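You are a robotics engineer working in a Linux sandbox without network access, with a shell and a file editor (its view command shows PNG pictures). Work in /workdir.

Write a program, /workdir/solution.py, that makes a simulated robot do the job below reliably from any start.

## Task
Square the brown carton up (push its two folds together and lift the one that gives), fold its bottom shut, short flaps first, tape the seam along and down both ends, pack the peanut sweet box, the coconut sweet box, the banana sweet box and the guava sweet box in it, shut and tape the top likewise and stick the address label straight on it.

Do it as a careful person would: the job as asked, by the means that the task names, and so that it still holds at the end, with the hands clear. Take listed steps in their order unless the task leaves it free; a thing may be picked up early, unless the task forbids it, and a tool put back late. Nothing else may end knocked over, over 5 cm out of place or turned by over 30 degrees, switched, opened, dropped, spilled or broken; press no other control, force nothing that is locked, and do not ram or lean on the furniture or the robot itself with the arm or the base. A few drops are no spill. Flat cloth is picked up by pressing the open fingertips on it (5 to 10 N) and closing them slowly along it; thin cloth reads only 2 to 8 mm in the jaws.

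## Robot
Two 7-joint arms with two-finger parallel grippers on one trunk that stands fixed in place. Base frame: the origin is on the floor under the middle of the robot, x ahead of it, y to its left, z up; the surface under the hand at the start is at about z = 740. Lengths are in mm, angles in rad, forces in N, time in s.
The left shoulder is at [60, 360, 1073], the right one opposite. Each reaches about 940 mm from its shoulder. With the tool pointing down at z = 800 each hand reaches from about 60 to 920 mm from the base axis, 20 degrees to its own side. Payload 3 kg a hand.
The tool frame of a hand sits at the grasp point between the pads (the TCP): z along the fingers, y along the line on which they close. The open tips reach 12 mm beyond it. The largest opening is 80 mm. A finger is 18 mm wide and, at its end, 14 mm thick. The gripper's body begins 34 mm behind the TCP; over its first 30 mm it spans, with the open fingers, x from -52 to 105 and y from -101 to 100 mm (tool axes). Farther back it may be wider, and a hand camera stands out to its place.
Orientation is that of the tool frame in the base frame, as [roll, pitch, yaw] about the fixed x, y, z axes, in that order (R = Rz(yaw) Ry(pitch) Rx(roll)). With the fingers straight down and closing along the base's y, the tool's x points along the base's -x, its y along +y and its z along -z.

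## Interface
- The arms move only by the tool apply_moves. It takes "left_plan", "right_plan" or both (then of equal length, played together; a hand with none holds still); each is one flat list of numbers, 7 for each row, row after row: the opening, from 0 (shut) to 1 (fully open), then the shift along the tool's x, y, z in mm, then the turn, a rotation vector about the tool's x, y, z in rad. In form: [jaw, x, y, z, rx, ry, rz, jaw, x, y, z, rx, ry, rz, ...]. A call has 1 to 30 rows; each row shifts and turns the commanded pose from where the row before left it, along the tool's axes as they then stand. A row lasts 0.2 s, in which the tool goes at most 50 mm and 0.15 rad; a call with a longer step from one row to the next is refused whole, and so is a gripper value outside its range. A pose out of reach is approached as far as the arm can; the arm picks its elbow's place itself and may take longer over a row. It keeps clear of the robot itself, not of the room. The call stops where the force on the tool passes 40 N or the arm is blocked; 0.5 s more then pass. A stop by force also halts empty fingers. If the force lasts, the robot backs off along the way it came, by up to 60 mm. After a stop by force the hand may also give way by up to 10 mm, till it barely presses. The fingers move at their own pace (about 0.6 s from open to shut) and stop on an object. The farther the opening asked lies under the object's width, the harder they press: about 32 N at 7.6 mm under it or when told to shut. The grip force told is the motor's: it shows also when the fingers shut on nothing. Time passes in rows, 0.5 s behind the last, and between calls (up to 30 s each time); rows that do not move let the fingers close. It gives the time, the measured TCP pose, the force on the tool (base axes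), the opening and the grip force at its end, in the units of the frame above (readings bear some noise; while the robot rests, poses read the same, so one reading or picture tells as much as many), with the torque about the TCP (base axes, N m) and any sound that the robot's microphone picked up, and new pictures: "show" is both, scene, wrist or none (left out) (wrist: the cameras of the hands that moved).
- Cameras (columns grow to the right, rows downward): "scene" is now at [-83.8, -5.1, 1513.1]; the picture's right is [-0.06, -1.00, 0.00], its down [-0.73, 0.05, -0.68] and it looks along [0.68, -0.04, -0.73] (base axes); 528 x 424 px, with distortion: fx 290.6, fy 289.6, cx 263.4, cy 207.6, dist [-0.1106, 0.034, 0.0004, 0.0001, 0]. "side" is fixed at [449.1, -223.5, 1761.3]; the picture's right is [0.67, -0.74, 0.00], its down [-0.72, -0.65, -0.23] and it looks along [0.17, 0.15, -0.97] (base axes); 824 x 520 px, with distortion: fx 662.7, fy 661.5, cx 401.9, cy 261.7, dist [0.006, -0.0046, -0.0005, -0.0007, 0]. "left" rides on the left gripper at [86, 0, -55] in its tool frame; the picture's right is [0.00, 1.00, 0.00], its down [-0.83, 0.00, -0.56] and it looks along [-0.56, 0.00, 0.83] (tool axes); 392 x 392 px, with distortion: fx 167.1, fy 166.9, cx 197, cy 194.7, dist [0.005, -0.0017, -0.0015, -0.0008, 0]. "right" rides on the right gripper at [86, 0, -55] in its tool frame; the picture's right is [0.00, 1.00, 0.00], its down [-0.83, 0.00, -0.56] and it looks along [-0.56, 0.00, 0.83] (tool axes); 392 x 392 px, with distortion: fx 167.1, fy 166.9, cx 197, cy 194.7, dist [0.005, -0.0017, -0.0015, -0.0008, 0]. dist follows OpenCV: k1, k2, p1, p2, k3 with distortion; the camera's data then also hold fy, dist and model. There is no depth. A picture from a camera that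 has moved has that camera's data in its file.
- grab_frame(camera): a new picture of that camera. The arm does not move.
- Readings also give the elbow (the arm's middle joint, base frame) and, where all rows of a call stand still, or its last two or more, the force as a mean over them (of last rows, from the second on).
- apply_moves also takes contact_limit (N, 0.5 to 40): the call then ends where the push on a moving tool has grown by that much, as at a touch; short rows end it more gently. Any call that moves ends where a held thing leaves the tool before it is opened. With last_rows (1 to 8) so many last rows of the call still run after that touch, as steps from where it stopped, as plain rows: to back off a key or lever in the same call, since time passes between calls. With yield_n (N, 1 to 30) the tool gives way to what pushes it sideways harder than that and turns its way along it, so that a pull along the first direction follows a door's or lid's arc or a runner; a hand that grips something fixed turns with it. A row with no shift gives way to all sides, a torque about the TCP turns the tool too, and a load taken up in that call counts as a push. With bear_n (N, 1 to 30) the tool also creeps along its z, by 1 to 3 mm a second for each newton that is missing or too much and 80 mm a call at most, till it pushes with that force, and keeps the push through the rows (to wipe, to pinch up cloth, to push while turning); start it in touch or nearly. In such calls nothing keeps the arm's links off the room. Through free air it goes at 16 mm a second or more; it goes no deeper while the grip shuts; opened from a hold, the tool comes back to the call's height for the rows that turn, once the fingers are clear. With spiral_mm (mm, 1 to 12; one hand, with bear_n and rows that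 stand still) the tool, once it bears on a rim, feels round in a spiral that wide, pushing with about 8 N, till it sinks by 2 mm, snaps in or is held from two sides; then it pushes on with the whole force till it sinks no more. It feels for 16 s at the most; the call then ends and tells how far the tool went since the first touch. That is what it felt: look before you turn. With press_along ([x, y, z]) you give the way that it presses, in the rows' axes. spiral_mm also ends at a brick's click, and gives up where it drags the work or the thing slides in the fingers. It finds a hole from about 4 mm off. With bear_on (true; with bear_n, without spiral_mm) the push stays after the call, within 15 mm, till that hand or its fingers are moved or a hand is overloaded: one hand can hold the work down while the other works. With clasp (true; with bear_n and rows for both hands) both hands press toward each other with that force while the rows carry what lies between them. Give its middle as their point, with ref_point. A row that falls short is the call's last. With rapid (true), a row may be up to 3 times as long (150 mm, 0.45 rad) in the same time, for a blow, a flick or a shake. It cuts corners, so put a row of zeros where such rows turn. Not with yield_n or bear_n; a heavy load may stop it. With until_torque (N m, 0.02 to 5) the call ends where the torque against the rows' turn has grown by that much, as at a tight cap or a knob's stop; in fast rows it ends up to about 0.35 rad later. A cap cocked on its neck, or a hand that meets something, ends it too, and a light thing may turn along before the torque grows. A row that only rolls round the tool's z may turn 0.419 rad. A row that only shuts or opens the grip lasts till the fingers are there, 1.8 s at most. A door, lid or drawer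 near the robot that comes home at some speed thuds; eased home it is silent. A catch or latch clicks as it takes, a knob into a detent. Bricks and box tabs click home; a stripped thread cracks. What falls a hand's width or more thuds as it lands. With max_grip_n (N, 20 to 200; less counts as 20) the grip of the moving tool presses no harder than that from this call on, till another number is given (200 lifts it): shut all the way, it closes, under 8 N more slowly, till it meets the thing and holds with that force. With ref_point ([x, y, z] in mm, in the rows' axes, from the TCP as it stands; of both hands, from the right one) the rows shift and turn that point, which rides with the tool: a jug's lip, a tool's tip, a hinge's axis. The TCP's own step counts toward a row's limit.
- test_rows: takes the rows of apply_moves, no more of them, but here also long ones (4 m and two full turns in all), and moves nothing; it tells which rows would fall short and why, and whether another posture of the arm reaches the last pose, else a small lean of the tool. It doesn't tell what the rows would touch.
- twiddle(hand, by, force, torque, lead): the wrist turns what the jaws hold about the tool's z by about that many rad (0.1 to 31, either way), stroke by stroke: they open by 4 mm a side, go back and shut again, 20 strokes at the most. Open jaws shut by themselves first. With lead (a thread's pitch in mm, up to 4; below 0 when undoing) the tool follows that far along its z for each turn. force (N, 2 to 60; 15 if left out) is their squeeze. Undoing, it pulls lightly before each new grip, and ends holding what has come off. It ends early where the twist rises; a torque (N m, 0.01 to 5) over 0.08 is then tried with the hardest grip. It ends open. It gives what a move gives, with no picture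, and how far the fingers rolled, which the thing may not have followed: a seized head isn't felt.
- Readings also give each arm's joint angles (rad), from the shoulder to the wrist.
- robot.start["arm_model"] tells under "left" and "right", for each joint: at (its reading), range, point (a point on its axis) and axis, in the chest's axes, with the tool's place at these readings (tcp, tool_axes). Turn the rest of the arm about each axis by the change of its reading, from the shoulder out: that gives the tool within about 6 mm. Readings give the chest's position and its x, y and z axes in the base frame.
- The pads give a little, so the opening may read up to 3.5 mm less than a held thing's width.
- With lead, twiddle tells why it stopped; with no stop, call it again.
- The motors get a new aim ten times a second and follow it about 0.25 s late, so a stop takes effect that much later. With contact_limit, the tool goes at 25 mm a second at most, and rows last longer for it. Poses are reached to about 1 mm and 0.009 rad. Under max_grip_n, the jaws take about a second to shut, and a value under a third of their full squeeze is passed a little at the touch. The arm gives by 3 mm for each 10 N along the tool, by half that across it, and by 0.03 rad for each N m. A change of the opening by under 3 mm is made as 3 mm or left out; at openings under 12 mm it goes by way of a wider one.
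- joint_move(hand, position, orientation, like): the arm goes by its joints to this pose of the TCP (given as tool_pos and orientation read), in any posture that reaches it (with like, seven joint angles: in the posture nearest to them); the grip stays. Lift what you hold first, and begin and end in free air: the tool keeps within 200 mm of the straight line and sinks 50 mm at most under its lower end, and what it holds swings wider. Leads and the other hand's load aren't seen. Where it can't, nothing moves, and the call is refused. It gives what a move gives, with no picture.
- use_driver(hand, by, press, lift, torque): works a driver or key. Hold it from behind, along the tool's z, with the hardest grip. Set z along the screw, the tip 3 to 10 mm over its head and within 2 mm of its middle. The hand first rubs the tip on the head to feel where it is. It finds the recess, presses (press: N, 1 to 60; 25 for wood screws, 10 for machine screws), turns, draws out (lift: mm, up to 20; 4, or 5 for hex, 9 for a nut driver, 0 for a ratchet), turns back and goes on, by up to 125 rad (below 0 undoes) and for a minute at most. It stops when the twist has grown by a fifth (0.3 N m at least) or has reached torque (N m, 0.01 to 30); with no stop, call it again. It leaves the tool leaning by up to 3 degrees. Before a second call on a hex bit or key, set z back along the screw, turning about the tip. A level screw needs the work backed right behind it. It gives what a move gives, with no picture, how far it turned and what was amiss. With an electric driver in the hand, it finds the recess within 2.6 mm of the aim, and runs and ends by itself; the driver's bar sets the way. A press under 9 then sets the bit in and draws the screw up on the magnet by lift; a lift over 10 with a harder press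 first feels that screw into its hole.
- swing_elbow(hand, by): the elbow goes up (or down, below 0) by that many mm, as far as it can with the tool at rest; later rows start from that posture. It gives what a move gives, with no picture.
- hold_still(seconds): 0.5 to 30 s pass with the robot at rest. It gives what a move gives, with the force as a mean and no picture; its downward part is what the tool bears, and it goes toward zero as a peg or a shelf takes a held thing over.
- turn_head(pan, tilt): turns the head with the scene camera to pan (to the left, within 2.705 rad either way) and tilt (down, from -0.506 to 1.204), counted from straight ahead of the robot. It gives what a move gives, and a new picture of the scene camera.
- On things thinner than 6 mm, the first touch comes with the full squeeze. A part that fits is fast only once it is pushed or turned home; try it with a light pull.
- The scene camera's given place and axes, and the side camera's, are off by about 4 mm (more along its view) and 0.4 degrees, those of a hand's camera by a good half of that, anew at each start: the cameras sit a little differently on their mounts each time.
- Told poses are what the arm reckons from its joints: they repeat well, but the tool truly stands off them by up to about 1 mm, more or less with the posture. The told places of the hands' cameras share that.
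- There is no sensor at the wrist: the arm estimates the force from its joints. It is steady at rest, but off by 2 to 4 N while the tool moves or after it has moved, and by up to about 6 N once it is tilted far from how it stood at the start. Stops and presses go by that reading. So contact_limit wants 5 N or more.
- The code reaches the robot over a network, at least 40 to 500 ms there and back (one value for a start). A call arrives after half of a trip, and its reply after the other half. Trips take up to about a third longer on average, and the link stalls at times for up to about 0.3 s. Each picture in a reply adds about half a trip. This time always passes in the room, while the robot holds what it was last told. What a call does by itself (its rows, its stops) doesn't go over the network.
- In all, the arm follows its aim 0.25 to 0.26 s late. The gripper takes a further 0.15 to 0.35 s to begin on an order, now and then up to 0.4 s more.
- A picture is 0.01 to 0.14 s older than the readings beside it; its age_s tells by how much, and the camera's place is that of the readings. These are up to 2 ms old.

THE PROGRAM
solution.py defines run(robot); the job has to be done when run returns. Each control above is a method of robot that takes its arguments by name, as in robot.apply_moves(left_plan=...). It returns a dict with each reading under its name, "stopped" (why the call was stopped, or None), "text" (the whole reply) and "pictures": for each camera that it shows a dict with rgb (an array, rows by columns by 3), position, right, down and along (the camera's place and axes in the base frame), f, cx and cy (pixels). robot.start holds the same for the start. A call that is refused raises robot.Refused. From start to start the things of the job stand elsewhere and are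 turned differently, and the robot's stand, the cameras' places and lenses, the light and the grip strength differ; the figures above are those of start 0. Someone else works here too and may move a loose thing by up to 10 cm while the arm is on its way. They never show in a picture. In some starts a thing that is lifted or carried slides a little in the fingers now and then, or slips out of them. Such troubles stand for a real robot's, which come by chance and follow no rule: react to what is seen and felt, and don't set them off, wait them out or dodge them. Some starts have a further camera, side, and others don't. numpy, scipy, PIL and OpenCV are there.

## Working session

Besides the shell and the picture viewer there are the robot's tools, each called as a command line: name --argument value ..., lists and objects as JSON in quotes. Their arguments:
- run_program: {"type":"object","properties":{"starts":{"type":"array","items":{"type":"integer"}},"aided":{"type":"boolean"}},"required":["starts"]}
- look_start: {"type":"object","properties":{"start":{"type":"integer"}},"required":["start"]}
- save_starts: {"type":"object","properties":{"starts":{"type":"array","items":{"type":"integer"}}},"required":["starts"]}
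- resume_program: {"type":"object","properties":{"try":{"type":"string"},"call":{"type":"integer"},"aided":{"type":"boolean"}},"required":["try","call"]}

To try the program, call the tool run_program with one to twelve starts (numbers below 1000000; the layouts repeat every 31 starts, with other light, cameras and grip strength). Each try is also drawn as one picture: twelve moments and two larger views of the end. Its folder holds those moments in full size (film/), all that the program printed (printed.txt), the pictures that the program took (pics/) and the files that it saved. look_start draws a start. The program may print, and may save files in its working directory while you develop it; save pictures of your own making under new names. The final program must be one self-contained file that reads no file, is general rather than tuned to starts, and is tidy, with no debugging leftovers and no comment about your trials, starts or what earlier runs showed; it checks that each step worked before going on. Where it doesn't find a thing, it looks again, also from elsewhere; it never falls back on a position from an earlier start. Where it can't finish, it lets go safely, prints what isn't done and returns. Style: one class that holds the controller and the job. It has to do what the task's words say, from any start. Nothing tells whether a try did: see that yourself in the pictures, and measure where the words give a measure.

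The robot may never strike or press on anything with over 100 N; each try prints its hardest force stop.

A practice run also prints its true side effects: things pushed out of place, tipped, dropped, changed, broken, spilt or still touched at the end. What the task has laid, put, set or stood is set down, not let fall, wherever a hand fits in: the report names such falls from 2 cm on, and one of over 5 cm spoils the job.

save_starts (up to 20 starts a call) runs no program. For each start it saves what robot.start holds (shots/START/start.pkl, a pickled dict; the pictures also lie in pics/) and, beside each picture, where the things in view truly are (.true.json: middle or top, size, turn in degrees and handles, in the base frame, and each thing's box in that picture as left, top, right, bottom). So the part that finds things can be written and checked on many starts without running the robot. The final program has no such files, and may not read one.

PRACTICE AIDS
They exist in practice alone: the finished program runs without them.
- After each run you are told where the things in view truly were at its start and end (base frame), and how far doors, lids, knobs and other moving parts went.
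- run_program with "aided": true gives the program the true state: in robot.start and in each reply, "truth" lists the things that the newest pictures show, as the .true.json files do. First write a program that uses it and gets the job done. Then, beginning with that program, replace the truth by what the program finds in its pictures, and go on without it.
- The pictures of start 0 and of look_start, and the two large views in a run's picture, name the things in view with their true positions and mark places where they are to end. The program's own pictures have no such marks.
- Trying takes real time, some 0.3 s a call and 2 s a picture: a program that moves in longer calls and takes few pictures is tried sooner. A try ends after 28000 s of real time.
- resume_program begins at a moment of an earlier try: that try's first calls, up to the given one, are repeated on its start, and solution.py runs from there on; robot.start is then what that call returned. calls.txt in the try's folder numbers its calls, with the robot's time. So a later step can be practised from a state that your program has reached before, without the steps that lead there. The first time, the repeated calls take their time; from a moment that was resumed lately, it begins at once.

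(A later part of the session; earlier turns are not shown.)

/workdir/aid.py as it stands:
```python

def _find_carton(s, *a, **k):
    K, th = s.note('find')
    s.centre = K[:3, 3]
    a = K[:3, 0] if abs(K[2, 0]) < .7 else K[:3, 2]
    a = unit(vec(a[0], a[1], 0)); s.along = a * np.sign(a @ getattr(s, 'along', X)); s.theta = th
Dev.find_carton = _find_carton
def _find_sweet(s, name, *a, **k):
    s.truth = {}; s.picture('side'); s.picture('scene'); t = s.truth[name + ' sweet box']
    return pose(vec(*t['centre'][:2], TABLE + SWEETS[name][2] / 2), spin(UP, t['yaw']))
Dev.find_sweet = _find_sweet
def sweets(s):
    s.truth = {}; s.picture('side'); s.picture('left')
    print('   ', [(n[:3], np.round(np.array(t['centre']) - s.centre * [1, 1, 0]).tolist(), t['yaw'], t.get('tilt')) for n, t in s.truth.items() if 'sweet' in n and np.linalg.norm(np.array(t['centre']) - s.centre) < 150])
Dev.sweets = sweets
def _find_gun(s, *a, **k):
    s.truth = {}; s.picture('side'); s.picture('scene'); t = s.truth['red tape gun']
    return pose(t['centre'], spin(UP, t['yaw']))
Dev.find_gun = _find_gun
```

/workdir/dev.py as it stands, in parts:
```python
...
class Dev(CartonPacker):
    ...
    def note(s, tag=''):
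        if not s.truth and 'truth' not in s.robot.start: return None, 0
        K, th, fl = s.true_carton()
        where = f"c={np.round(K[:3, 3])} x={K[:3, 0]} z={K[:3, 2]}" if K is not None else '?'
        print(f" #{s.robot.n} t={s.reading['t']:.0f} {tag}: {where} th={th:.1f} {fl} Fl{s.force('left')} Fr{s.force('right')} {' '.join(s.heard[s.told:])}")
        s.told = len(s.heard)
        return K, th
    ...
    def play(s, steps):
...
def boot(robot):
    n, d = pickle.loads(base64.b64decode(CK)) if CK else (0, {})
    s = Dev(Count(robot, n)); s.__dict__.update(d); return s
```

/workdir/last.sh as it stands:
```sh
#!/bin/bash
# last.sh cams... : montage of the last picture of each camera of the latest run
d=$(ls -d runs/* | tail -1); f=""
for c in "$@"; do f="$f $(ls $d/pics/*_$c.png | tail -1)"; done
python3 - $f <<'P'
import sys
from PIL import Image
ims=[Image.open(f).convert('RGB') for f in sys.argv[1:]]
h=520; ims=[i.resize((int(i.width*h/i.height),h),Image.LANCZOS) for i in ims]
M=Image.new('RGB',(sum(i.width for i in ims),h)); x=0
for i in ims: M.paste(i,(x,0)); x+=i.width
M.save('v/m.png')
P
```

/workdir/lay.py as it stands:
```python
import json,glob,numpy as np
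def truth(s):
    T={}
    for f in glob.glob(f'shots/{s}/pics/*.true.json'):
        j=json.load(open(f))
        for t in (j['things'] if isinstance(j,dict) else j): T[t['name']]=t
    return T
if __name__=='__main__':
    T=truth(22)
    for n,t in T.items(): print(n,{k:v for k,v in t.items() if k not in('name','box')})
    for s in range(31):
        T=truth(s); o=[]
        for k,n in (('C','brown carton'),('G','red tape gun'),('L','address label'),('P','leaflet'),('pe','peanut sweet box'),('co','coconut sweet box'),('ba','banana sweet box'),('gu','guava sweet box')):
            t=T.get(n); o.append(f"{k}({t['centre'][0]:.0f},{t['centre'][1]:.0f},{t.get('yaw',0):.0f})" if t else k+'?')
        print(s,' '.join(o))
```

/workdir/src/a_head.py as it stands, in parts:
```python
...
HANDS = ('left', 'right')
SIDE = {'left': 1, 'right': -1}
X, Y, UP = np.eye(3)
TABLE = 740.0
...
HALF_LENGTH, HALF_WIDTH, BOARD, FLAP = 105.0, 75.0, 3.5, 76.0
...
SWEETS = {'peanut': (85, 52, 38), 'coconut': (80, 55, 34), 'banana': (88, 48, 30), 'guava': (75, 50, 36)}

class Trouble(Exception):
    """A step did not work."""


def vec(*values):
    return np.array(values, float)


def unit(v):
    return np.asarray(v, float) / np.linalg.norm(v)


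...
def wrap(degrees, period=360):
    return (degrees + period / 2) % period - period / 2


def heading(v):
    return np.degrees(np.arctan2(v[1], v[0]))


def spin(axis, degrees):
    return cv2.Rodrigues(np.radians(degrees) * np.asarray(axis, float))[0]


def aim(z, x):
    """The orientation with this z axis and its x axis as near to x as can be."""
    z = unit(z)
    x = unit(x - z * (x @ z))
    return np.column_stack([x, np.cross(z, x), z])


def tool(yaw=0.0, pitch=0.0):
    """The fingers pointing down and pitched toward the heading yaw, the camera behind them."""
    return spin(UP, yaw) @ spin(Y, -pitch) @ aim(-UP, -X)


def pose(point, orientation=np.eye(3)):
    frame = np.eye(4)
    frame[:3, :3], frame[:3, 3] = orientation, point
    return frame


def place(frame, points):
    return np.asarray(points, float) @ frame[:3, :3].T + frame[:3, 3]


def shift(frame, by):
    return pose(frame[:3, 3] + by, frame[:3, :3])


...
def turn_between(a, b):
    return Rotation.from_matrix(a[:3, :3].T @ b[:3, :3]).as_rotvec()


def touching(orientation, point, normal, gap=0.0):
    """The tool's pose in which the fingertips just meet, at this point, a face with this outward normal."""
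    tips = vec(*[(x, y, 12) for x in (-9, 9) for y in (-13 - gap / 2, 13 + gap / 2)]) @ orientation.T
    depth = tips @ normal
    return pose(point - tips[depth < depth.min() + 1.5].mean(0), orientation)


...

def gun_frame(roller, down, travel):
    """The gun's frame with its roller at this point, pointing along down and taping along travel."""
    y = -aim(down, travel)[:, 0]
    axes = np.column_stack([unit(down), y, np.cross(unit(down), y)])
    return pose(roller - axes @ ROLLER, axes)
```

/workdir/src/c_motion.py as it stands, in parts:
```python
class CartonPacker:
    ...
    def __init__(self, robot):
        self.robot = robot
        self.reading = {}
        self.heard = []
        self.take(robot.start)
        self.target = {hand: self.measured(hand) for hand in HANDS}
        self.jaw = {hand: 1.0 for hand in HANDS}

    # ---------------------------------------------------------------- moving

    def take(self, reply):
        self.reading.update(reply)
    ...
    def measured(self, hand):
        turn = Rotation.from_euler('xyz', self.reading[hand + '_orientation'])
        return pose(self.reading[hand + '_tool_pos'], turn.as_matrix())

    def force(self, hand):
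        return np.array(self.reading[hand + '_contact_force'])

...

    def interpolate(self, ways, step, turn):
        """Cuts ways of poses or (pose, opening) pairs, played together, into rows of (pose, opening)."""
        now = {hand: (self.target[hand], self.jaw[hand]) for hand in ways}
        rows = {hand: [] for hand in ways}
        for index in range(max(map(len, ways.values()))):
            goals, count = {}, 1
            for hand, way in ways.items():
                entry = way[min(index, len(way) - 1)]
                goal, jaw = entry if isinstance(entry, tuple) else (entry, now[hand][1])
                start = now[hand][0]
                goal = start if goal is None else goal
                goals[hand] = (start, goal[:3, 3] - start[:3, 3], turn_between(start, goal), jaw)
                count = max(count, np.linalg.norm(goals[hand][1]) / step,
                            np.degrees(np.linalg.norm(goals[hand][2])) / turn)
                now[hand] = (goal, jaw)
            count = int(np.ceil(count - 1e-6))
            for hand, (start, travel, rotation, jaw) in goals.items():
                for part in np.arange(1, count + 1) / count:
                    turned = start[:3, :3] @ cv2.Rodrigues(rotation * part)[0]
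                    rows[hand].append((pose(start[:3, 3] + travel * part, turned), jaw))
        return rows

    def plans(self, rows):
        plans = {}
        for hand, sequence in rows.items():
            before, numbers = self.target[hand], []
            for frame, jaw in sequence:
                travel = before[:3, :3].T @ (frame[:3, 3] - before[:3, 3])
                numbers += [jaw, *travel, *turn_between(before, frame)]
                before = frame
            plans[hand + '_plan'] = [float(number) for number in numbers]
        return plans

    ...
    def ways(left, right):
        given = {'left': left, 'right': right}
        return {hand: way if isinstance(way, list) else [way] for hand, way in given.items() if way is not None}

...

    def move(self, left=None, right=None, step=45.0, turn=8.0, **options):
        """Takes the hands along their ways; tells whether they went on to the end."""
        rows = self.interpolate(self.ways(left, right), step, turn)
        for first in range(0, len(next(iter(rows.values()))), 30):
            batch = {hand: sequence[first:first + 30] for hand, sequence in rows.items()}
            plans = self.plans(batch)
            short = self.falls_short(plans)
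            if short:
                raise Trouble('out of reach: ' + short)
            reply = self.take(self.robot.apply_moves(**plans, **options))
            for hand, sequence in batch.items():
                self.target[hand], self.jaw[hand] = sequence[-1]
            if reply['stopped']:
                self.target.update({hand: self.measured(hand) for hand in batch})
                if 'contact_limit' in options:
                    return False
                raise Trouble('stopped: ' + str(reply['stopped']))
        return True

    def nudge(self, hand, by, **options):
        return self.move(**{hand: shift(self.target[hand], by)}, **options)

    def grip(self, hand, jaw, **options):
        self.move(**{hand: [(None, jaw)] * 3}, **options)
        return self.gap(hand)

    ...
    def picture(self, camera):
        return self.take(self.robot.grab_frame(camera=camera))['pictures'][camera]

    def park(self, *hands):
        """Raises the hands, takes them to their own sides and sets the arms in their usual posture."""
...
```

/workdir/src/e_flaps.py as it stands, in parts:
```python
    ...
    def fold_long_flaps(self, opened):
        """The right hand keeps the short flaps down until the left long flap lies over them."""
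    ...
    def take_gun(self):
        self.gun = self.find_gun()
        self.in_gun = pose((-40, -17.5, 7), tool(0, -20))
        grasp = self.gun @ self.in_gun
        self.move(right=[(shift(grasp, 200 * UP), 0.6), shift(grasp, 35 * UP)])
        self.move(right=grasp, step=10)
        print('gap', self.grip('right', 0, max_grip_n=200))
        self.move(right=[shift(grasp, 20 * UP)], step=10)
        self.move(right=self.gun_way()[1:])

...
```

```bash
cd /workdir
python3 - <<'E'
import re
p='src/a_head.py'; s=open(p).read()
s=s.replace('''class Trouble(Exception):''','''# The hand's body, block, camera and wrist as boxes in the tool frame.
HAND_PARTS = [((-20, -102, -60), (20, 102, -35)), ((-30, -102, -105), (30, 102, -60)), ((-53, -16, -84), (-30, 16, -46)),
              ((30, -18, -83), (105, 18, -50)), ((-45, -45, -250), (45, 45, -115)), ((-20, -100, -160), (20, -45, -120))]


class Trouble(Exception):''')
s=s.replace('''def touching(orientation''','''def yaw_of(frame):
    """The heading of a tool's pose once its fingers are swung straight down."""
    swing = Rotation.align_vectors([-UP], [frame[:3, 2]])[0]
    return heading(swing.apply(-frame[:3, 0]))


def lattice(low, high, pitch=14):
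    """Points spread over the faces of a box."""
    axes = [np.linspace(a, b, int(np.ceil((b - a) / pitch)) + 1) for a, b in zip(low, high)]
    points = np.stack(np.meshgrid(*axes), -1).reshape(-1, 3)
    return points[((points == low) | (points == high)).any(1)]


def finger_points(jaw):
    return vec(*[(x, side * (40 * jaw + y), z) for x in (-9, 0, 9) for side in (-1, 1)
                 for z, thickness in ((12, 14), (0, 16), (-12, 19), (-24, 24), (-35, 26)) for y in (0, thickness)])


def box_distance(points, frame, size):
    """How far the nearest of the points lies outside a box; below zero inside it."""
    beyond = np.abs((points - frame[:3, 3]) @ frame[:3, :3]) - np.divide(size, 2)
    return (np.linalg.norm(np.maximum(beyond, 0), axis=-1) + np.minimum(beyond.max(-1), 0)).min()


def touching(orientation''')
open(p,'w').write(s)

p='src/c_motion.py'; s=open(p).read()
s=s.replace('''        self.jaw = {hand: 1.0 for hand in HANDS}
''','''        self.jaw = {hand: 1.0 for hand in HANDS}
        self.hand_points = np.vstack([lattice(*part) for part in HAND_PARTS])
        self.load = {hand: np.empty((0, 3)) for hand in HANDS}
        self.things = {}
''')
old=s[s.index('    def interpolate'):s.index('    def plans')]
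new='''    def clearance(self, hand, frame, jaw, spare=()):
        """The least distance from the hand and its load to the things on the table, and the nearest thing."""
        body = place(frame, self.hand_points)
        points = np.vstack([body, place(frame, finger_points(jaw)), place(frame, self.load[hand])])
        distances = [(box_distance(points, *box), name) for name, box in self.things.items() if name not in spare]
        return min(distances + [(body[:, 2].min() - TABLE, 'table')])

    def interpolate(self, ways, step, turn):
        """Cuts ways of poses or (pose, opening) pairs, played together, into rows of (pose, opening).

        The rows are short wherever a hand is low enough to meet something.
        """
        now = {hand: (self.target[hand], self.jaw[hand]) for hand in ways}
        rows = {hand: [] for hand in ways}
        for index in range(max(map(len, ways.values()))):
            legs = {}
            for hand, way in ways.items():
                entry = way[min(index, len(way) - 1)]
                goal, jaw = entry if isinstance(entry, tuple) else (entry, now[hand][1])
                start = now[hand][0]
                goal = start if goal is None else goal
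                legs[hand] = (start, goal[:3, 3] - start[:3, 3], turn_between(start, goal), jaw)
                now[hand] = (goal, jaw)
            length = max(np.linalg.norm(leg[1]) for leg in legs.values())
            angle = max(np.degrees(np.linalg.norm(leg[2])) for leg in legs.values())
            part, height = 0.0, min(leg[0][2, 3] for leg in legs.values())
            while part < 1 - 1e-9:
                short = min(step, np.interp(height - TABLE, [95, 140], [10, step]))
                part += (1 - part) / np.ceil((1 - part) * max(length / short, angle / turn, 1) - 1e-6)
                for hand, (start, travel, rotation, jaw) in legs.items():
                    turned = start[:3, :3] @ cv2.Rodrigues(rotation * part)[0]
                    rows[hand].append((pose(start[:3, 3] + travel * part, turned), jaw))
                height = min(sequence[-1][0][2, 3] for sequence in rows.values())
        return rows

'''
s=s.replace(old,new)
s=s.replace('''    def move(self, left=None, right=None, step=45.0, turn=8.0, **options):
        """Takes the hands along their ways; tells whether they went on to the end."""
        rows = self.interpolate(self.ways(left, right), step, turn)
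''','''    def move(self, left=None, right=None, step=45.0, turn=8.0, spare=(), **options):
        """Takes the hands along their ways; tells whether they went on to the end.

        Only the things named in spare may be touched.
        """
        rows = self.interpolate(self.ways(left, right), step, turn)
        for hand, sequence in rows.items():
            least = min(1, self.clearance(hand, self.target[hand], self.jaw[hand], spare)[0] - 1)
            distance, name = min(self.clearance(hand, *row, spare) for row in sequence)
            if distance < least:
                raise Trouble(f'the {hand} hand would meet the {name}')
''')
s=s.replace('''    def nudge(self''','''    def way_to(self, hand, goal, jaw=None, height=1020.0):
        """A way up, across and down to goal on which the wrist stays within its range."""
        start = self.target[hand]
        ends = [shift(frame, max(0, height - frame[2, 3]) * UP) for frame in (start, goal)]
        yaws = [wrap(yaw_of(frame) + 45) - 45 for frame in (start, goal)]
        parts = np.linspace(0, 1, int(abs(yaws[1] - yaws[0]) // 100) + 2)[1:-1]
        between = [pose((1 - p) * ends[0][:3, 3] + p * ends[1][:3, 3], tool(np.interp(p, [0, 1], yaws))) for p in parts]
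        return [ends[0], *between, (ends[1], self.jaw[hand] if jaw is None else jaw), goal]

    def nudge(self''')
open(p,'w').write(s)
E
cat > src/g_pack.py <<'E'
    def put_sweet(self, name, end, base):
        """Lowers the held box into the far (end 1) or near (end -1) half of the carton, onto the height base."""
        width, height = SWEETS[name][1:]
        yaw = heading(self.along) - (0 if end > 0 else 180)
        on_floor = base < TABLE + 10
        orientation = tool(yaw, 6 if on_floor else 0)

        def at(out, z):
            return pose(vec(*(self.centre + end * out * self.along)[:2], z), orientation)

        out, low = (55, TABLE + 61) if on_floor else (45, base + height - 4)
        self.move(left=self.way_to('left', at(40, 930), height=1000))
        self.move(left=[at(40, 862), at(out, 838)], step=12)
        self.move(left=at(out, low), step=5)
        self.note('down'); print(self.measured('left')[:3, 3]); self.sweets()
        self.grip('left', (width + 12) / 80)
        self.move(left=[at(out, 838), at(40, 862)], step=15)
        self.move(left=at(40, 1000))
        self.sweets()

    def grasps(self, name, box, tilted):
        """The ways to take a box by its long sides, each with its clearance, the best first."""
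        length, width, height = SWEETS[name]
        offset, tilt = (length / 2 - 10, 28) if tilted else (-7, 0)
        jaw, found = min(1, (width + 22) / 80), []
        for yaw in wrap(heading(box[:3, 0]) + vec(0, 180) + 45) - 45:
            grasp = pose(box[:3, 3] + spin(UP, yaw) @ vec(offset, 0, height / 2 + 1), tool(yaw, -tilt))
            room = min(self.clearance('left', shift(grasp, rise * UP), jaw, [name])[0] for rise in (0, 20, 40))
            if -190 < yaw < 90:
                found.append((min(room, 12) - abs(yaw + 60) / 100, room, grasp, jaw))
        return [entry[1:] for entry in sorted(found, key=lambda entry: -entry[0])]

    def slide(self, hand, name, touch, goal):
        """Presses the fingertips on a thing at the pose touch and slides it along the table to the pose goal."""
        self.move(**{hand: self.way_to(hand, shift(touch, 25 * UP), 0.4)})
        self.move(**{hand: shift(touch, -3 * UP)}, step=3, spare=[name])
        print('press', self.force(hand))
        self.move(**{hand: shift(goal, -3 * UP)}, step=8, turn=4, spare=[name])
        print('slid', self.force(hand))
        del self.things[name]
        self.nudge(hand, 100 * UP)

    def free_sweet(self, name, tilted):
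        """Slides a box that stands too close to something to where the hand can take it."""
        box, size = self.things[name]
        outline = lattice(-vec(*size) / 2, vec(*size) / 2)
        others = [thing for other, thing in self.things.items() if other != name]

        def room(frame):
            return min(box_distance(place(frame, outline), *thing) for thing in others)

        touches = [pose(box[:3, 3] + (size[2] / 2 + 12) * UP, tool(heading(box[:3, 0]) + flip)) for flip in (0, 180)]
        touch = max(touches, key=lambda frame: min(15, self.clearance('left', frame, 0.4, [name])[0])
                    - abs(wrap(yaw_of(frame) + 60)) / 100)
        for distance in range(20, 200, 20):
            for direction in range(0, 360, 20):
                by = distance * spin(UP, direction) @ X
                if (min(room(shift(box, part * by)) for part in np.linspace(0.1, 1, 10)) > min(room(box) - 1, 10)
                        and self.grasps(name, shift(box, by), tilted)[0][0] > 14):
                    print('slide', by)
                    return self.slide('left', name, touch, shift(touch, by))
        raise Trouble(f'there is no room to take the {name} sweet box')

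    def take_sweet(self, name, tilted):
        room, grasp, jaw = self.grasps(name, self.find_sweet(name), tilted)[0]
        if room < 5:
            self.free_sweet(name, tilted)
            room, grasp, jaw = self.grasps(name, self.find_sweet(name), tilted)[0]
        self.move(left=self.way_to('left', shift(grasp, 50 * UP), jaw, 1000), spare=[name])
        self.move(left=grasp, step=8, spare=[name])
        del self.things[name]
        print('gap', self.grip('left', 0, max_grip_n=20))
        self.move(left=shift(grasp, (1000 - grasp[2, 3]) * UP))

    def pack(self):
        levels = {1: TABLE + 2 * BOARD, -1: TABLE + 2 * BOARD}
        for name, end in zip(SWEETS, (1, -1, 1, -1)):
            self.take_sweet(name, levels[end] < TABLE + 10)
            self.find_carton()
            self.put_sweet(name, end, levels[end])
            levels[end] += SWEETS[name][2]
        self.park('left')

E
python3 - <<'E'
p='/workdir/aid.py'; s=open(p).read()
old=s[s.index('def _find_sweet'):s.index('Dev.find_sweet')]
new='''def _things(s):
    s.truth = {}; s.picture('side'); s.picture('scene')
    for n, t in s.truth.items():
        k = n.split()[0] if 'sweet' in n else {'label feeder': 'feeder', 'red tape gun': 'gun'}.get(n)
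        if k and t['foot_top_z'][0] < 742: s.things[k] = (pose(t['centre'], spin(UP, t['yaw'])), tuple(t['size']))
Dev.true_things = _things
def _find_sweet(s, name, *a, **k):
    s.true_things(); print(name, s.things[name][0][:3, 3], heading(s.things[name][0][:3, 0])); return s.things[name][0]
'''
s=s.replace(old,new); open(p,'w').write(s)
E
cat > exp/f4.py <<'E'

def run(robot):
    s = boot(robot)
    s.target = {h: s.measured(h) for h in HANDS}; s.jaw['left'] = .8
    def guava(s):
        s.take_sweet('guava', False); s.move(left=pose((550, 200, 1000), tool(-90))); s.find_carton(); s.put_sweet('guava', -1, 747 + 34); s.park('left')
    s.play([('guava', guava), 'fold_top_short_flaps', ('longs', lambda s: s.fold_long_flaps(-45))])
E
./mk exp/f4.py 066 trouble; sed -n '425,445p' runs/066*/calls.txt | cut -c1-150; head -3 runs/066*/calls.txt
```

```text
try 066_start22 call 443 ['443 544.9 s grab_frame\n']
425 531.5 s test_rows
426 533.3 s apply_moves
427 533.3 s grab_frame
428 533.5 s grab_frame
429 533.6 s grab_frame
430 533.8 s test_rows
431 536.7 s apply_moves
432 536.7 s test_rows
433 538.1 s apply_moves
434 538.2 s test_rows
435 541.2 s apply_moves
436 541.4 s grab_frame
437 541.5 s grab_frame
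438 541.6 s grab_frame
439 541.8 s grab_frame
440 541.9 s grab_frame
441 542.0 s test_rows
442 544.8 s apply_moves
443 544.9 s grab_frame
1 3.4 s apply_moves
2 4.6 s apply_moves
3 7.0 s apply_moves
```

resume_program --try "066_start22" --call 438 --aided true

```text
start 22: the program ran to its end; ended at 542 s after 4 calls; force stops 0; side effects: none; picture: runs/067_start22/film.png
truly, at the start (base frame, mm): brown carton middle [556.0, -105.0, 742.0], turned -90.0 degrees; peanut sweet box middle [448.0, 73.0, 759.0], turned -55.0 degrees; brown carton inside top [512.0, -105.0, 818.0], turned -90.0 degrees; coconut sweet box middle [478.0, 246.0, 757.0], turned -126.0 degrees; banana sweet box middle [556.0, 143.0, 755.0], turned -169.0 degrees; guava sweet box middle [770.0, 1.0, 758.0], turned 15.0 degrees; address label middle [713.0, 110.0, 815.0], turned -90.0 degrees; brown carton back top flap middle [644.0, -256.0, 751.0], turned to 0.0 degrees (shut 90.0, open 0.0); brown carton back wall middle [555.0, -255.0, 751.0], turned to 178.0 degrees (shut 90.0, open 0.0); label feeder middle [746.0, 110.0, 777.0], turned -90.0 degrees; brown carton back bottom flap middle [466.0, -255.0, 751.0], turned to 0.0 degrees (shut 90.0, open 0.0); brown carton front top flap middle [645.0, -106.0, 742.0], turned to 0.0 degrees (shut 90.0, open 0.0); brown carton left top flap middle [641.0, -76.0, 748.0], turned to 0.0 degrees (shut 90.0, open 0.0); brown carton left wall middle [556.0, -75.0, 748.0], turned to 2.0 degrees (shut 90.0, open 0.0); brown carton front bottom flap middle [467.0, -105.0, 742.0], turned to 0.0 degrees (shut 90.0, open 0.0); red tape gun middle [614.0, -566.0, 769.0], turned 10.0 degrees
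truly, at the end (base frame, mm): brown carton middle [547.0, -145.0, 792.0], turned 2.0 degrees; peanut sweet box middle [611.0, -227.0, 766.0], turned 0.0 degrees; brown carton inside top [550.0, -222.0, 748.0], turned 2.0 degrees; coconut sweet box middle [501.0, -232.0, 764.0], turned -177.0 degrees; banana sweet box middle [605.0, -223.0, 800.0], turned -178.0 degrees; guava sweet box middle [770.0, 1.0, 758.0], turned 15.0 degrees; address label middle [713.0, 110.0, 815.0], turned -90.0 degrees; brown carton front top flap middle [546.0, -120.0, 871.0], turned to -42.2 degrees (shut 90.0, open 0.0); brown carton right top flap middle [660.0, -217.0, 877.0], turned to 0.0 degrees (shut 90.0, open 0.0); brown carton left top flap middle [446.0, -226.0, 877.0], turned to 0.1 degrees (shut 90.0, open 0.0); brown carton back top flap middle [560.0, -324.0, 871.0], turned to -42.7 degrees (shut 90.0, open 0.0); brown carton front bottom flap middle [548.0, -183.0, 742.0], turned to 90.1 degrees (shut 90.0, open 0.0); brown carton right wall middle [660.0, -218.0, 792.0], turned to 87.5 degrees (shut 90.0, open 0.0); brown carton left wall middle [446.0, -226.0, 792.0], turned to 87.5 degrees (shut 90.0, open 0.0); label feeder middle [746.0, 110.0, 777.0], turned -90.0 degrees; brown carton right bottom flap middle [622.0, -221.0, 746.0], turned to 89.8 degrees (shut 90.0, open 0.0)
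truly, parts that move: brown carton back top flap turns from 90 (shut) to 0 (open) degrees: 0 at the start, -71.7 to 0 on the way, -42.7 at the end; brown carton back wall turns from 90 (shut) to 0 (open) degrees: 178 at the start, 92.5 to 178 on the way, 92.5 at the end; brown carton back bottom flap turns from 90 (shut) to 0 (open) degrees: 0 at the start, 0 to 90.2 on the way, 90.2 at the end; brown carton front top flap turns from 90 (shut) to 0 (open) degrees: 0 at the start, -65 to 0 on the way, -42.2 at the end; brown carton left top flap turns from 90 (shut) to 0 (open) degrees: 0 at the start, 0 to 0.1 on the way, 0.1 at the end; brown carton left wall turns from 90 (shut) to 0 (open) degrees: 2 at the start, 2 to 87.5 on the way, 87.5 at the end; brown carton front bottom flap turns from 90 (shut) to 0 (open) degrees: 0 at the start, 0 to 90.2 on the way, 90.1 at the end; brown carton right top flap turns from 90 (shut) to 0 (open) degrees: 0 at the start, 0 to 0 on the way, 0 at the end
STEP guava call 443 t 542
guava [770.   1. 758.] 14.999999999999998
slide [-40.   -69.28   0.  ]
TROUBLE out of reach: left hand would fall short: row 7 (row 7: the arm is stretched; short by 8.0 mm and 0.035 rad; another posture of the arm reaches the last pose)
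 #447 t=542 trouble: c=[ 553. -222.  792.] x=[1.   0.04 0.  ] z=[-0. -0.  1.] th=87.5 kt=-43 fB=90 ft=-42 lt=0 rB=90 rt=0 Fl[-0.4  0.2  0.2] Fr[-0.6  0.6 -0.5] 
left [552.3 -22.1 999.3] [0.731, 0.29, -0.077, 1.876, 0.023, 0.97, 0.133]
right [ 429.7 -459.7 1060.1] [-0.279, -0.497, 0.014, 2.599, 0.01, 1.038, -0.274]
```

```bash
cd /workdir && python3 - <<'E'
import pickle,numpy as np
from lay import truth
for s in range(31):
    T=truth(s); o=pickle.load(open(f'shots/{s}/start.pkl','rb'))
    print(s,sorted({t['foot_top_z'][0] for t in T.values() if 'foot_top_z' in t}),o['chest position'],list(o['pictures']),o['head pan, tilt'],np.round(o['pictures']['scene']['position']), round(o['pictures']['scene']['f']),round(o['pictures']['left']['f']))
print([k for k in o]); print(o['arm_model']['left'])
E
./last.sh side scene >/dev/null 2>&1; ls runs/067*/ runs/067*/pics | head -30
```

```text
0 [740.0, 814.0] [0.1, -0.0, 1073.1] ['scene', 'right', 'left', 'side'] [-0.065, 0.824] [ -84.   -5. 1513.] 291 167
1 [740.0, 814.0] [0.1, 0.1, 1072.9] ['scene', 'right', 'left', 'side'] [0.016, 0.784] [-8.200e+01  1.000e+00  1.516e+03] 224 167
2 [740.0, 814.0] [-0.2, 0.2, 1073.1] ['scene', 'right', 'left', 'side'] [0.012, 0.787] [-8.200e+01  1.000e+00  1.516e+03] 283 167
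3 [740.0, 814.0] [-0.2, -0.2, 1073.0] ['scene', 'right', 'left', 'side'] [-0.141, 0.794] [ -83.  -12. 1515.] 234 167
4 [740.0, 814.0] [0.1, -0.1, 1072.9] ['scene', 'right', 'left', 'side'] [0.035, 0.894] [ -87.    3. 1508.] 253 167
5 [740.0, 814.0] [-0.1, -0.0, 1073.1] ['scene', 'right', 'left', 'side'] [-0.082, 0.817] [ -84.   -7. 1514.] 232 167
6 [740.0, 814.0] [-0.2, 0.2, 1073.0] ['scene', 'right', 'left', 'side'] [0.173, 0.572] [ -75.   16. 1535.] 243 167
7 [740.0, 814.0] [0.1, -0.1, 1073.2] ['scene', 'right', 'left', 'side'] [-0.04, 0.684] [ -78.   -4. 1525.] 292 167
8 [740.0, 814.0] [0.0, -0.2, 1073.1] ['scene', 'right', 'left', 'side'] [-0.19, 0.812] [ -85.  -15. 1514.] 231 167
9 [740.0, 814.0] [0.1, -0.0, 1072.8] ['scene', 'right', 'left', 'side'] [-0.023, 0.592] [ -74.   -2. 1533.] 304 167
10 [740.0, 814.0] [0.1, -0.0, 1072.8] ['scene', 'right', 'left', 'side'] [0.105, 0.829] [ -84.    8. 1512.] 232 167
11 [740.0, 814.0] [0.4, -0.1, 1073.0] ['scene', 'right', 'left', 'side'] [-0.082, 0.656] [ -77.   -7. 1527.] 292 167
12 [740.0, 814.0] [-0.1, -0.0, 1072.9] ['scene', 'right', 'left', 'side'] [-0.003, 0.798] [ -82.   -0. 1515.] 241 167
13 [740.0, 814.0] [-0.0, 0.1, 1073.0] ['scene', 'right', 'left', 'side'] [-0.291, 0.649] [ -80.  -25. 1528.] 234 167
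14 [740.0, 814.0] [-0.0, -0.2, 1073.2] ['scene', 'right', 'left', 'side'] [-0.105, 0.778] [ -82.   -9. 1517.] 226 167
15 [740.0, 814.0] [-0.1, -0.1, 1073.0] ['scene', 'right', 'left', 'side'] [-0.232, 0.99] [ -95.  -16. 1500.] 270 167
16 [740.0, 814.0] [-0.0, 0.1, 1072.9] ['scene', 'right', 'left', 'side'] [-0.127, 0.909] [ -89.  -10. 1506.] 276 167
17 [740.0, 814.0] [-0.1, -0.1, 1073.0] ['scene', 'right', 'left', 'side'] [0.016, 0.782] [-8.200e+01  1.000e+00  1.517e+03] 253 167
18 [740.0, 814.0] [0.1, -0.1, 1072.9] ['scene', 'right', 'left', 'side'] [-0.044, 0.778] [ -82.   -4. 1517.] 233 167
19 [740.0, 814.0] [-0.0, -0.0, 1073.1] ['scene', 'right', 'left', 'side'] [0.012, 0.791] [-8.200e+01  1.000e+00  1.516e+03] 264 167
20 [740.0, 814.0] [0.1, 0.1, 1072.9] ['scene', 'right', 'left', 'side'] [-0.044, 0.806] [ -83.   -4. 1514.] 233 167
21 [740.0, 814.0] [-0.1, -0.1, 1073.0] ['scene', 'right', 'left', 'side'] [-0.124, 0.871] [ -87.  -10. 1509.] 278 167
22 [740.0, 814.0] [-0.1, -0.0, 1072.9] ['scene', 'right', 'left', 'side'] [0.054, 0.846] [ -85.    4. 1511.] 232 167
23 [740.0, 814.0] [0.1, 0.1, 1073.0] ['scene', 'right', 'left', 'side'] [0.052, 0.777] [ -82.    4. 1517.] 287 167
24 [740.0, 814.0] [-0.2, -0.0, 1073.1] ['scene', 'right', 'left', 'side'] [-0.089, 0.925] [ -89.   -7. 1505.] 284 167
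25 [740.0, 814.0] [0.1, 0.1, 1072.9] ['scene', 'right', 'left', 'side'] [-0.138, 0.916] [ -89.  -10. 1506.] 227 167
26 [740.0, 814.0] [0.1, -0.1, 1073.0] ['scene', 'right', 'left', 'side'] [-0.11, 0.923] [ -88.   -8. 1503.] 254 167
27 [740.0, 814.0] [-0.0, -0.1, 1072.9] ['scene', 'right', 'left', 'side'] [-0.204, 0.675] [ -79.  -18. 1526.] 274 167
28 [740.0, 814.0] [0.1, 0.0, 1073.0] ['scene', 'right', 'left', 'side'] [0.096, 0.771] [ -82.    8. 1517.] 244 167
29 [740.0, 814.0] [0.0, -0.2, 1072.8] ['scene', 'right', 'left', 'side'] [0.021, 0.569] [ -74.    2. 1535.] 244 167
30 [740.0, 814.0] [-0.1, 0.1, 1072.9] ['scene', 'right', 'left', 'side'] [-0.265, 0.902] [ -90.  -20. 1507.] 254 167
['stopped', 'text', 't', 'left_tool_pos', 'left_orientation', 'left_contact_force', 'left_wrist_torque', 'left_finger_gap', 'left_grip_force', 'left_joint angles', 'left_elbow', 'right_tool_pos', 'right_orientation', 'right_contact_force', 'right_wrist_torque', 'right_finger_gap', 'right_grip_force', 'right_joint angles', 'right_elbow', 'chest position', 'chest axes', 'head pan, tilt', 'pictures', 'arm_model']
{'at': [0.19042, 0.2913, 0.07854, 1.93732, -0.0281, 0.91438, 0.28239], 'range': [[-2.86234, 2.86234], [-1.72788, 1.72788], [-2.86234, 2.86234], [0.10472, 3.03687], [-2.86234, 2.86234], [-0.57596, 3.12414], [-3.64774, 2.07694]], 'point': [[60.0, 360.0, 0.0], [60.0, 360.0, 0.0], [149.1, 342.8, 302.7], [225.2, 321.6, 279.1], [566.3, 224.8, 109.9], [566.3, 224.8, 109.9], [650.7, 200.3, 2.9]], 'axis': [[0.0, 0.0, -1.0], [0.1893, 0.9819, 0.0], [-0.282, 0.0544, -0.9579], [0.2625, 0.9647, -0.0225], [-0.7605, 0.2212, 0.6105], [0.279, 0.9603, -0.0003], [0.0003, 0.0002, 1.0]], 'slides': [False, False, False, False, False, False, False], 'tcp': [650.7, 200.2, -97.1], 'tool_axes': [[-1.0, 0.0004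, 0.0003], [0.0004, 1.0, -0.0002], [-0.0003, -0.0002, -1.0]]}
runs/067_start22/:
calls.txt
ck.pkl
film
film.png
pics
printed.txt
solution.py

runs/067_start22/pics:
501_side.json
501_side.png
502_side.json
502_side.png
503_scene.json
503_scene.png
505_side.json
505_side.png
```

```bash
cd /workdir && python3 - <<'E'
p='src/a_head.py'; s=open(p).read()
s=s.replace('''def lattice(''','''def shoulder(hand):
    return vec(60, 360 * SIDE[hand], 1073)


def slack(hand, frame):
    """How much farther the arm could stretch in this pose of its tool."""
    back = shoulder(hand) - place(frame, (0, 0, -210))
    return 715 - np.linalg.norm(back - 88 * unit(back - frame[:3, 2] * (back @ frame[:3, 2])))


def lattice(''')
open(p,'w').write(s)
p='src/c_motion.py'; s=open(p).read()
s=s.replace('''        ends = [shift(frame, max(0, height - frame[2, 3]) * UP) for frame in (start, goal)]
''','''        ends = [shift(frame, max(0, height - frame[2, 3]) * UP) for frame in (start, goal)]
        ends = [shift(end, max(0, 15 - slack(hand, end)) * unit((shoulder(hand) - end[:3, 3]) * (1, 1, 0))) for end in ends]
''')
open(p,'w').write(s)
p='src/g_pack.py'; s=open(p).read()
s=s.replace('''            if -190 < yaw < 90:
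''','''            room = min(room, slack('left', shift(grasp, 50 * UP)))
            if -190 < yaw < 90:
''')
s=s.replace('''        touches = [pose(box[:3, 3] + (size[2] / 2 + 12) * UP, tool(heading(box[:3, 0]) + flip)) for flip in (0, 180)]
        touch = max(touches, key=lambda frame: min(15, self.clearance('left', frame, 0.4, [name])[0])
                    - abs(wrap(yaw_of(frame) + 60)) / 100)
''','''        top, outward = box[:3, 3] + size[2] / 2 * UP, heading(box[:3, 3] - shoulder('left'))
        touches = [touching(tool(outward + turn, pitch), top, UP, 16) for turn, pitch in ((0, 0), (-90, 0), (90, 0), (0, 10))]
        touch = max(touches, key=lambda frame: min(12, self.clearance('left', frame, 0.2, [name])[0], slack('left', frame) - 5))
''').replace("shift(touch, 25 * UP), 0.4)","shift(touch, 25 * UP), 0.2)")
open(p,'w').write(s)
E
./mk exp/f4.py 066 trouble
```

```text
try 066_start22 call 443 ['443 544.9 s grab_frame\n']
```

resume_program --try "066_start22" --call 438 --aided true

```text
start 22: the program ran to its end; ended at 667 s after 85 calls; force stops 0; side effects: none; picture: runs/068_start22/film.png
truly, at the start (base frame, mm): brown carton middle [556.0, -105.0, 742.0], turned -90.0 degrees; peanut sweet box middle [448.0, 73.0, 759.0], turned -55.0 degrees; brown carton inside top [512.0, -105.0, 818.0], turned -90.0 degrees; coconut sweet box middle [478.0, 246.0, 757.0], turned -126.0 degrees; banana sweet box middle [556.0, 143.0, 755.0], turned -169.0 degrees; guava sweet box middle [770.0, 1.0, 758.0], turned 15.0 degrees; address label middle [713.0, 110.0, 815.0], turned -90.0 degrees; brown carton back top flap middle [644.0, -256.0, 751.0], turned to 0.0 degrees (shut 90.0, open 0.0); brown carton back wall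 middle [555.0, -255.0, 751.0], turned to 178.0 degrees (shut 90.0, open 0.0); label feeder middle [746.0, 110.0, 777.0], turned -90.0 degrees; brown carton back bottom flap middle [466.0, -255.0, 751.0], turned to 0.0 degrees (shut 90.0, open 0.0); brown carton front top flap middle [645.0, -106.0, 742.0], turned to 0.0 degrees (shut 90.0, open 0.0); brown carton left top flap middle [641.0, -76.0, 748.0], turned to 0.0 degrees (shut 90.0, open 0.0); brown carton left wall middle [556.0, -75.0, 748.0], turned to 2.0 degrees (shut 90.0, open 0.0); brown carton front bottom flap middle [467.0, -105.0, 742.0], turned to 0.0 degrees (shut 90.0, open 0.0); red tape gun middle [614.0, -566.0, 769.0], turned 10.0 degrees
truly, at the end (base frame, mm): brown carton middle [547.0, -144.0, 792.0], turned 2.0 degrees; peanut sweet box middle [609.0, -225.0, 766.0], turned -1.0 degrees; brown carton inside top [550.0, -221.0, 748.0], turned 2.0 degrees; coconut sweet box middle [499.0, -232.0, 764.0], turned -178.0 degrees; banana sweet box middle [603.0, -221.0, 800.0], turned -179.0 degrees; guava sweet box middle [498.0, -225.0, 799.0], turned -179.0 degrees; address label middle [713.0, 110.0, 815.0], turned -90.0 degrees; brown carton back top flap middle [554.0, -268.0, 867.0], turned to 51.8 degrees (shut 90.0, open 0.0); brown carton left top flap middle [482.0, -223.0, 841.0], turned to 87.9 degrees (shut 90.0, open 0.0); brown carton back wall middle [555.0, -298.0, 792.0], turned to 91.2 degrees (shut 90.0, open 0.0); brown carton left wall middle [444.0, -225.0, 792.0], turned to 88.8 degrees (shut 90.0, open 0.0); brown carton front top flap middle [548.0, -174.0, 867.0], turned to 51.8 degrees (shut 90.0, open 0.0); red tape gun middle [613.0, -567.0, 769.0], turned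 10.0 degrees; brown carton right top flap middle [620.0, -219.0, 841.0], turned to 87.9 degrees (shut 90.0, open 0.0); brown carton back bottom flap middle [554.0, -260.0, 742.0], turned to 90.0 degrees (shut 90.0, open 0.0); brown carton left bottom flap middle [482.0, -223.0, 745.0], turned to 89.7 degrees (shut 90.0, open 0.0)
truly, parts that move: brown carton back top flap turns from 90 (shut) to 0 (open) degrees: 0 at the start, -56.4 to 90 on the way, 51.8 at the end; brown carton back wall turns from 90 (shut) to 0 (open) degrees: 178 at the start, 91.2 to 178 on the way, 91.2 at the end; brown carton back bottom flap turns from 90 (shut) to 0 (open) degrees: 0 at the start, 0 to 90.2 on the way, 90 at the end; brown carton front top flap turns from 90 (shut) to 0 (open) degrees: 0 at the start, -53.2 to 90 on the way, 51.8 at the end; brown carton left top flap turns from 90 (shut) to 0 (open) degrees: 0 at the start, 0 to 103.7 on the way, 87.9 at the end; brown carton left wall turns from 90 (shut) to 0 (open) degrees: 2 at the start, 2 to 88.8 on the way, 88.8 at the end; brown carton front bottom flap turns from 90 (shut) to 0 (open) degrees: 0 at the start, 0 to 90.1 on the way, 90 at the end; brown carton right top flap turns from 90 (shut) to 0 (open) degrees: 0 at the start, 0 to 103.3 on the way, 87.9 at the end
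STEP guava call 443 t 542
guava [770.   1. 758.] 14.999999999999998
slide [-100.    0.    0.]
press [-1.5  0.8  5.2]
slid [ 0.7 -1.4  3.5]
guava [670.   1. 758.] 14.999999999999998
gap 48.8
 #466 t=570 find: c=[ 553. -222.  792.] x=[ 1.    0.04 -0.  ] z=[0. 0. 1.] th=87.5 kB=90 kt=-43 ft=-39 lt=0 rt=0 Fl[-0.4 -1.3 -2.6] Fr[-0.8 -0.3  0.1] 
 #473 t=578 down: c=[ 553. -222.  792.] x=[1.   0.04 0.  ] z=[-0. -0.  1.] th=87.5 kB=90 kt=-56 fB=90 ft=-53 lB=90 lt=0 rB=90 Fl[-0.7 -1.3 10.4] Fr[-0.4  0.6 -0.8] 
[ 507.  -224.7  821.7]
    [('pea', [58.0, -5.0, 766.0], 0.0, 0), ('coc', [-52.0, -10.0, 764.0], -177.0, 0), ('ban', [52.0, -1.0, 800.0], -178.0, 0), ('gua', [-54.0, -3.0, 803.0], -178.0, 0)]
    [('pea', [58.0, -5.0, 766.0], 0.0, 0), ('coc', [-52.0, -10.0, 764.0], -177.0, 0), ('ban', [52.0, -0.0, 800.0], -178.0, 0), ('gua', [-53.0, -3.0, 799.0], -178.0, 0)]
STEP fold_top_short_flaps call 485 t 590
 #486 t=590 find: c=[ 553. -222.  792.] x=[ 1.    0.04 -0.  ] z=[0. 0. 1.] th=87.5 kB=90 kt=-43 ft=-42 lB=90 lt=0 rt=0 Fl[ 0.5  0.2 -0.9] Fr[ 0.2  1.8 -1.5] 
 #493 t=602 shorts: c=[ 552. -222.  792.] x=[1.   0.04 0.  ] z=[-0.  0.  1.] th=87.5 kt=-43 ft=-42 lB=90 lt=103 rB=90 rt=103 Fl[ 3.2 -2.9  2.5] Fr[1.5 1.7 4.3] 
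STEP longs call 498 t 621
 #499 t=621 find: c=[ 552. -222.  792.] x=[ 1.    0.04 -0.  ] z=[ 0. -0.  1.] th=87.5 kt=-43 fB=90 ft=-42 lB=90 lt=62 rt=61 Fl[ 0.6 -0.1 -0.2] Fr[-1.2  1.1 -1.2] 
 #504 t=626 holder: c=[ 552. -222.  792.] x=[1.   0.04 0.  ] z=[-0.  0.  1.] th=87.5 kB=90 kt=-43 lB=90 lt=104 rB=90 rt=103 Fl[ 0.1 -0.4  0.1] Fr[0.2 0.4 9.5] 
 #509 t=636 left 50: c=[ 552. -221.  792.] x=[1.   0.04 0.  ] z=[-0.  0.  1.] th=87.5 kB=90 kt=-43 ft=48 lt=104 rB=90 rt=103 Fl[1.6 0.5 5. ] Fr[0.1 0.7 7.9] 
 #512 t=638 holder out: c=[ 552. -222.  792.] x=[ 1.    0.04 -0.  ] z=[ 0. -0.  1.] th=87.5 kt=-43 fB=90 ft=48 lB=90 lt=89 rt=85 Fl[ 2.5 -0.2  3.5] Fr[ 0.  -0.3 -0.7] 
 #519 t=647 right 50: c=[ 551. -221.  792.] x=[1.   0.04 0.  ] z=[-0. -0.  1.] th=88.8 kB=90 kt=48 fB=90 ft=48 lt=88 rt=88 Fl[ 2.1 -0.3  2.4] Fr[-1.2 -2.8  3.6] 
 #522 t=650 both: c=[ 551. -221.  792.] x=[1.   0.03 0.  ] z=[0. 0. 1.] th=88.8 kB=90 kt=90 fB=90 ft=89 lt=90 rt=90 Fl[ 3.  -4.4  2.7] Fr[-2.1  2.5  5.1]
```

```bash
cd /workdir
python3 - <<'E'
p='src/e_flaps.py'; s=open(p).read()
s=s.replace('''        self.move(right=[(shift(grasp, 200 * UP), 0.6), shift(grasp, 35 * UP)])
        self.move(right=grasp, step=10)
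''','''        self.things.pop('gun', None)
        self.move(right=self.way_to('right', grasp, 0.6))
''')
open(p,'w').write(s)
p='src/a_head.py'; s=open(p).read()
s=s.replace('''def gun_frame(''','''def look_pose(point, along, distance, back):
    """The tool's pose in which its camera, on the side back of the fingers, looks along at point."""
    orientation = aim(along, back) @ aim(vec(-0.563, 0, 0.826), X).T
    return pose(point - distance * unit(along) - orientation @ vec(86, 0, -55), orientation)


def gun_frame(''')
open(p,'w').write(s)
E
cat > exp/f5.py <<'E'

def run(robot):
    s = boot(robot)
    def looks(s):
        s.true_things(); L = vec(713, 110, 815)
        for p, a, d in ((L, vec(.6, 0, -.8), 170), (L - 50 * X, vec(1, 0, -.35), 160), (L - 40 * X, vec(.5, -1, -.35), 200)):
            s.move(left=s.way_to('left', look_pose(p, a, d, UP - .01 * X), 1, 950)); s.picture('left')
        s.park('left')
    s.play(['tape', ('looks', looks)])
E
./mk exp/f5.py 068 end
```

```text
try 068_start22 call 528 []
```

```bash
cd /workdir && python3 - <<'E'
p='mk'; s=open(p).read()
s=s.replace("        n, st = ck[sys.argv[3]]\n","        n, st = ck[sys.argv[3]]\n        if len(sys.argv) > 4: n = int(sys.argv[4])\n")
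open(p,'w').write(s)
E
tail -1 runs/068*/calls.txt; ./mk exp/f5.py 068 end 523
```

```text
523 667.1 s joint_move
try 068_start22 call 523 ['523 667.1 s joint_move\n']
```

resume_program --try "068_start22" --call 523 --aided true

```text
start 22: the program crashed; ended at 679 s after 12 calls; force stops 0; side effects: parcel back top is still touched; parcel front top is still touched; picture: runs/069_start22/film.png
truly, at the start (base frame, mm): brown carton middle [556.0, -105.0, 742.0], turned -90.0 degrees; peanut sweet box middle [448.0, 73.0, 759.0], turned -55.0 degrees; brown carton inside top [512.0, -105.0, 818.0], turned -90.0 degrees; coconut sweet box middle [478.0, 246.0, 757.0], turned -126.0 degrees; banana sweet box middle [556.0, 143.0, 755.0], turned -169.0 degrees; guava sweet box middle [770.0, 1.0, 758.0], turned 15.0 degrees; address label middle [713.0, 110.0, 815.0], turned -90.0 degrees; brown carton back top flap middle [644.0, -256.0, 751.0], turned to 0.0 degrees (shut 90.0, open 0.0); brown carton back wall middle [555.0, -255.0, 751.0], turned to 178.0 degrees (shut 90.0, open 0.0); label feeder middle [746.0, 110.0, 777.0], turned -90.0 degrees; brown carton back bottom flap middle [466.0, -255.0, 751.0], turned to 0.0 degrees (shut 90.0, open 0.0); brown carton front top flap middle [645.0, -106.0, 742.0], turned to 0.0 degrees (shut 90.0, open 0.0); brown carton left top flap middle [641.0, -76.0, 748.0], turned to 0.0 degrees (shut 90.0, open 0.0); brown carton left wall middle [556.0, -75.0, 748.0], turned to 2.0 degrees (shut 90.0, open 0.0); brown carton front bottom flap middle [467.0, -105.0, 742.0], turned to 0.0 degrees (shut 90.0, open 0.0); red tape gun middle [614.0, -566.0, 769.0], turned 10.0 degrees
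truly, at the end (base frame, mm): brown carton middle [547.0, -144.0, 792.0], turned 2.0 degrees; peanut sweet box middle [609.0, -225.0, 766.0], turned -1.0 degrees; coconut sweet box middle [499.0, -232.0, 764.0], turned -178.0 degrees; banana sweet box middle [603.0, -221.0, 800.0], turned -179.0 degrees; guava sweet box middle [498.0, -225.0, 799.0], turned -179.0 degrees; address label middle [713.0, 110.0, 815.0], turned -90.0 degrees; brown carton left top flap middle [482.0, -223.0, 839.0], turned to 90.0 degrees (shut 90.0, open 0.0); brown carton front top flap middle [548.0, -182.0, 843.0], turned to 90.3 degrees (shut 90.0, open 0.0); brown carton back top flap middle [554.0, -259.0, 843.0], turned to 90.3 degrees (shut 90.0, open 0.0); brown carton left wall middle [444.0, -225.0, 792.0], turned to 88.8 degrees (shut 90.0, open 0.0); brown carton left bottom flap middle [482.0, -223.0, 745.0], turned to 89.7 degrees (shut 90.0, open 0.0); brown carton back wall middle [555.0, -298.0, 792.0], turned to 91.2 degrees (shut 90.0, open 0.0); brown carton right top flap middle [620.0, -219.0, 839.0], turned to 90.0 degrees (shut 90.0, open 0.0); brown carton back bottom flap middle [554.0, -259.0, 742.0], turned to 90.0 degrees (shut 90.0, open 0.0); brown carton right wall middle [658.0, -217.0, 792.0], turned to 88.8 degrees (shut 90.0, open 0.0); red tape gun middle [613.0, -567.0, 769.0], turned 10.0 degrees
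truly, parts that move: brown carton back top flap turns from 90 (shut) to 0 (open) degrees: 0 at the start, -56.4 to 90.3 on the way, 90.3 at the end; brown carton back wall turns from 90 (shut) to 0 (open) degrees: 178 at the start, 91.2 to 178 on the way, 91.2 at the end; brown carton back bottom flap turns from 90 (shut) to 0 (open) degrees: 0 at the start, 0 to 90.2 on the way, 90 at the end; brown carton front top flap turns from 90 (shut) to 0 (open) degrees: 0 at the start, -53.2 to 90.3 on the way, 90.3 at the end; brown carton left top flap turns from 90 (shut) to 0 (open) degrees: 0 at the start, 0 to 103.7 on the way, 90 at the end; brown carton left wall turns from 90 (shut) to 0 (open) degrees: 2 at the start, 2 to 88.8 on the way, 88.8 at the end; brown carton front bottom flap turns from 90 (shut) to 0 (open) degrees: 0 at the start, 0 to 90.1 on the way, 90 at the end; brown carton right top flap turns from 90 (shut) to 0 (open) degrees: 0 at the start, 0 to 103.3 on the way, 90 at the end
STEP tape call 523 t 667
 #524 t=667 find: c=[ 551. -221.  792.] x=[ 1.    0.03 -0.  ] z=[0. 0. 1.] th=88.8 kB=90 kt=52 ft=52 lB=90 lt=88 rt=88 Fl[ 0.3 -0.9  0.1] Fr[-0.9  1.1 -0.2] 
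 #533 t=679 find: c=[ 551. -221.  792.] x=[ 1.    0.03 -0.  ] z=[0. 0. 1.] th=88.8 kB=90 kt=90 fB=90 ft=90 lB=90 lt=90 rt=90 Fl[-1.4  1.8 10.9] Fr[-1.   1.7  0.1] 
Traceback (most recent call last):
  File "solution.py", line 677, in run
    s.play(['tape', ('looks', looks)])
    ~~~~~~^^^^^^^^^^^^^^^^^^^^^^^^^^^^
  File "solution.py", line 636, in play
    getattr(s, st)() if isinstance(st, str) else st[1](s)
    ~~~~~~~~~~~~~~^^
  File "solution.py", line 428, in tape
    self.take_gun()
    ~~~~~~~~~~~~~^^
  File "solution.py", line 373, in take_gun
    self.gun = self.find_gun()
               ~~~~~~~~~~~~~^^
  File "solution.py", line 666, in _find_gun
    s.truth = {}; s.picture('side'); s.picture('scene'); t = s.truth['red tape gun']
                                                             ~~~~~~~^^^^^^^^^^^^^^^^
KeyError: 'red tape gun'
```

```bash
cd /workdir && python3 - <<'E'
p='aid.py'; s=open(p).read()
s=s.replace('''    s.truth = {}; s.picture('side'); s.picture('scene'); t = s.truth['red tape gun']
    return pose(t['centre'], spin(UP, t['yaw']))''','''    s.true_things(); return s.things['gun'][0] if 'gun' in s.things else s.gun''')
open(p,'w').write(s)
E
./mk exp/f5.py 068 end 523
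```

```text
try 068_start22 call 523 ['523 667.1 s joint_move\n']
```

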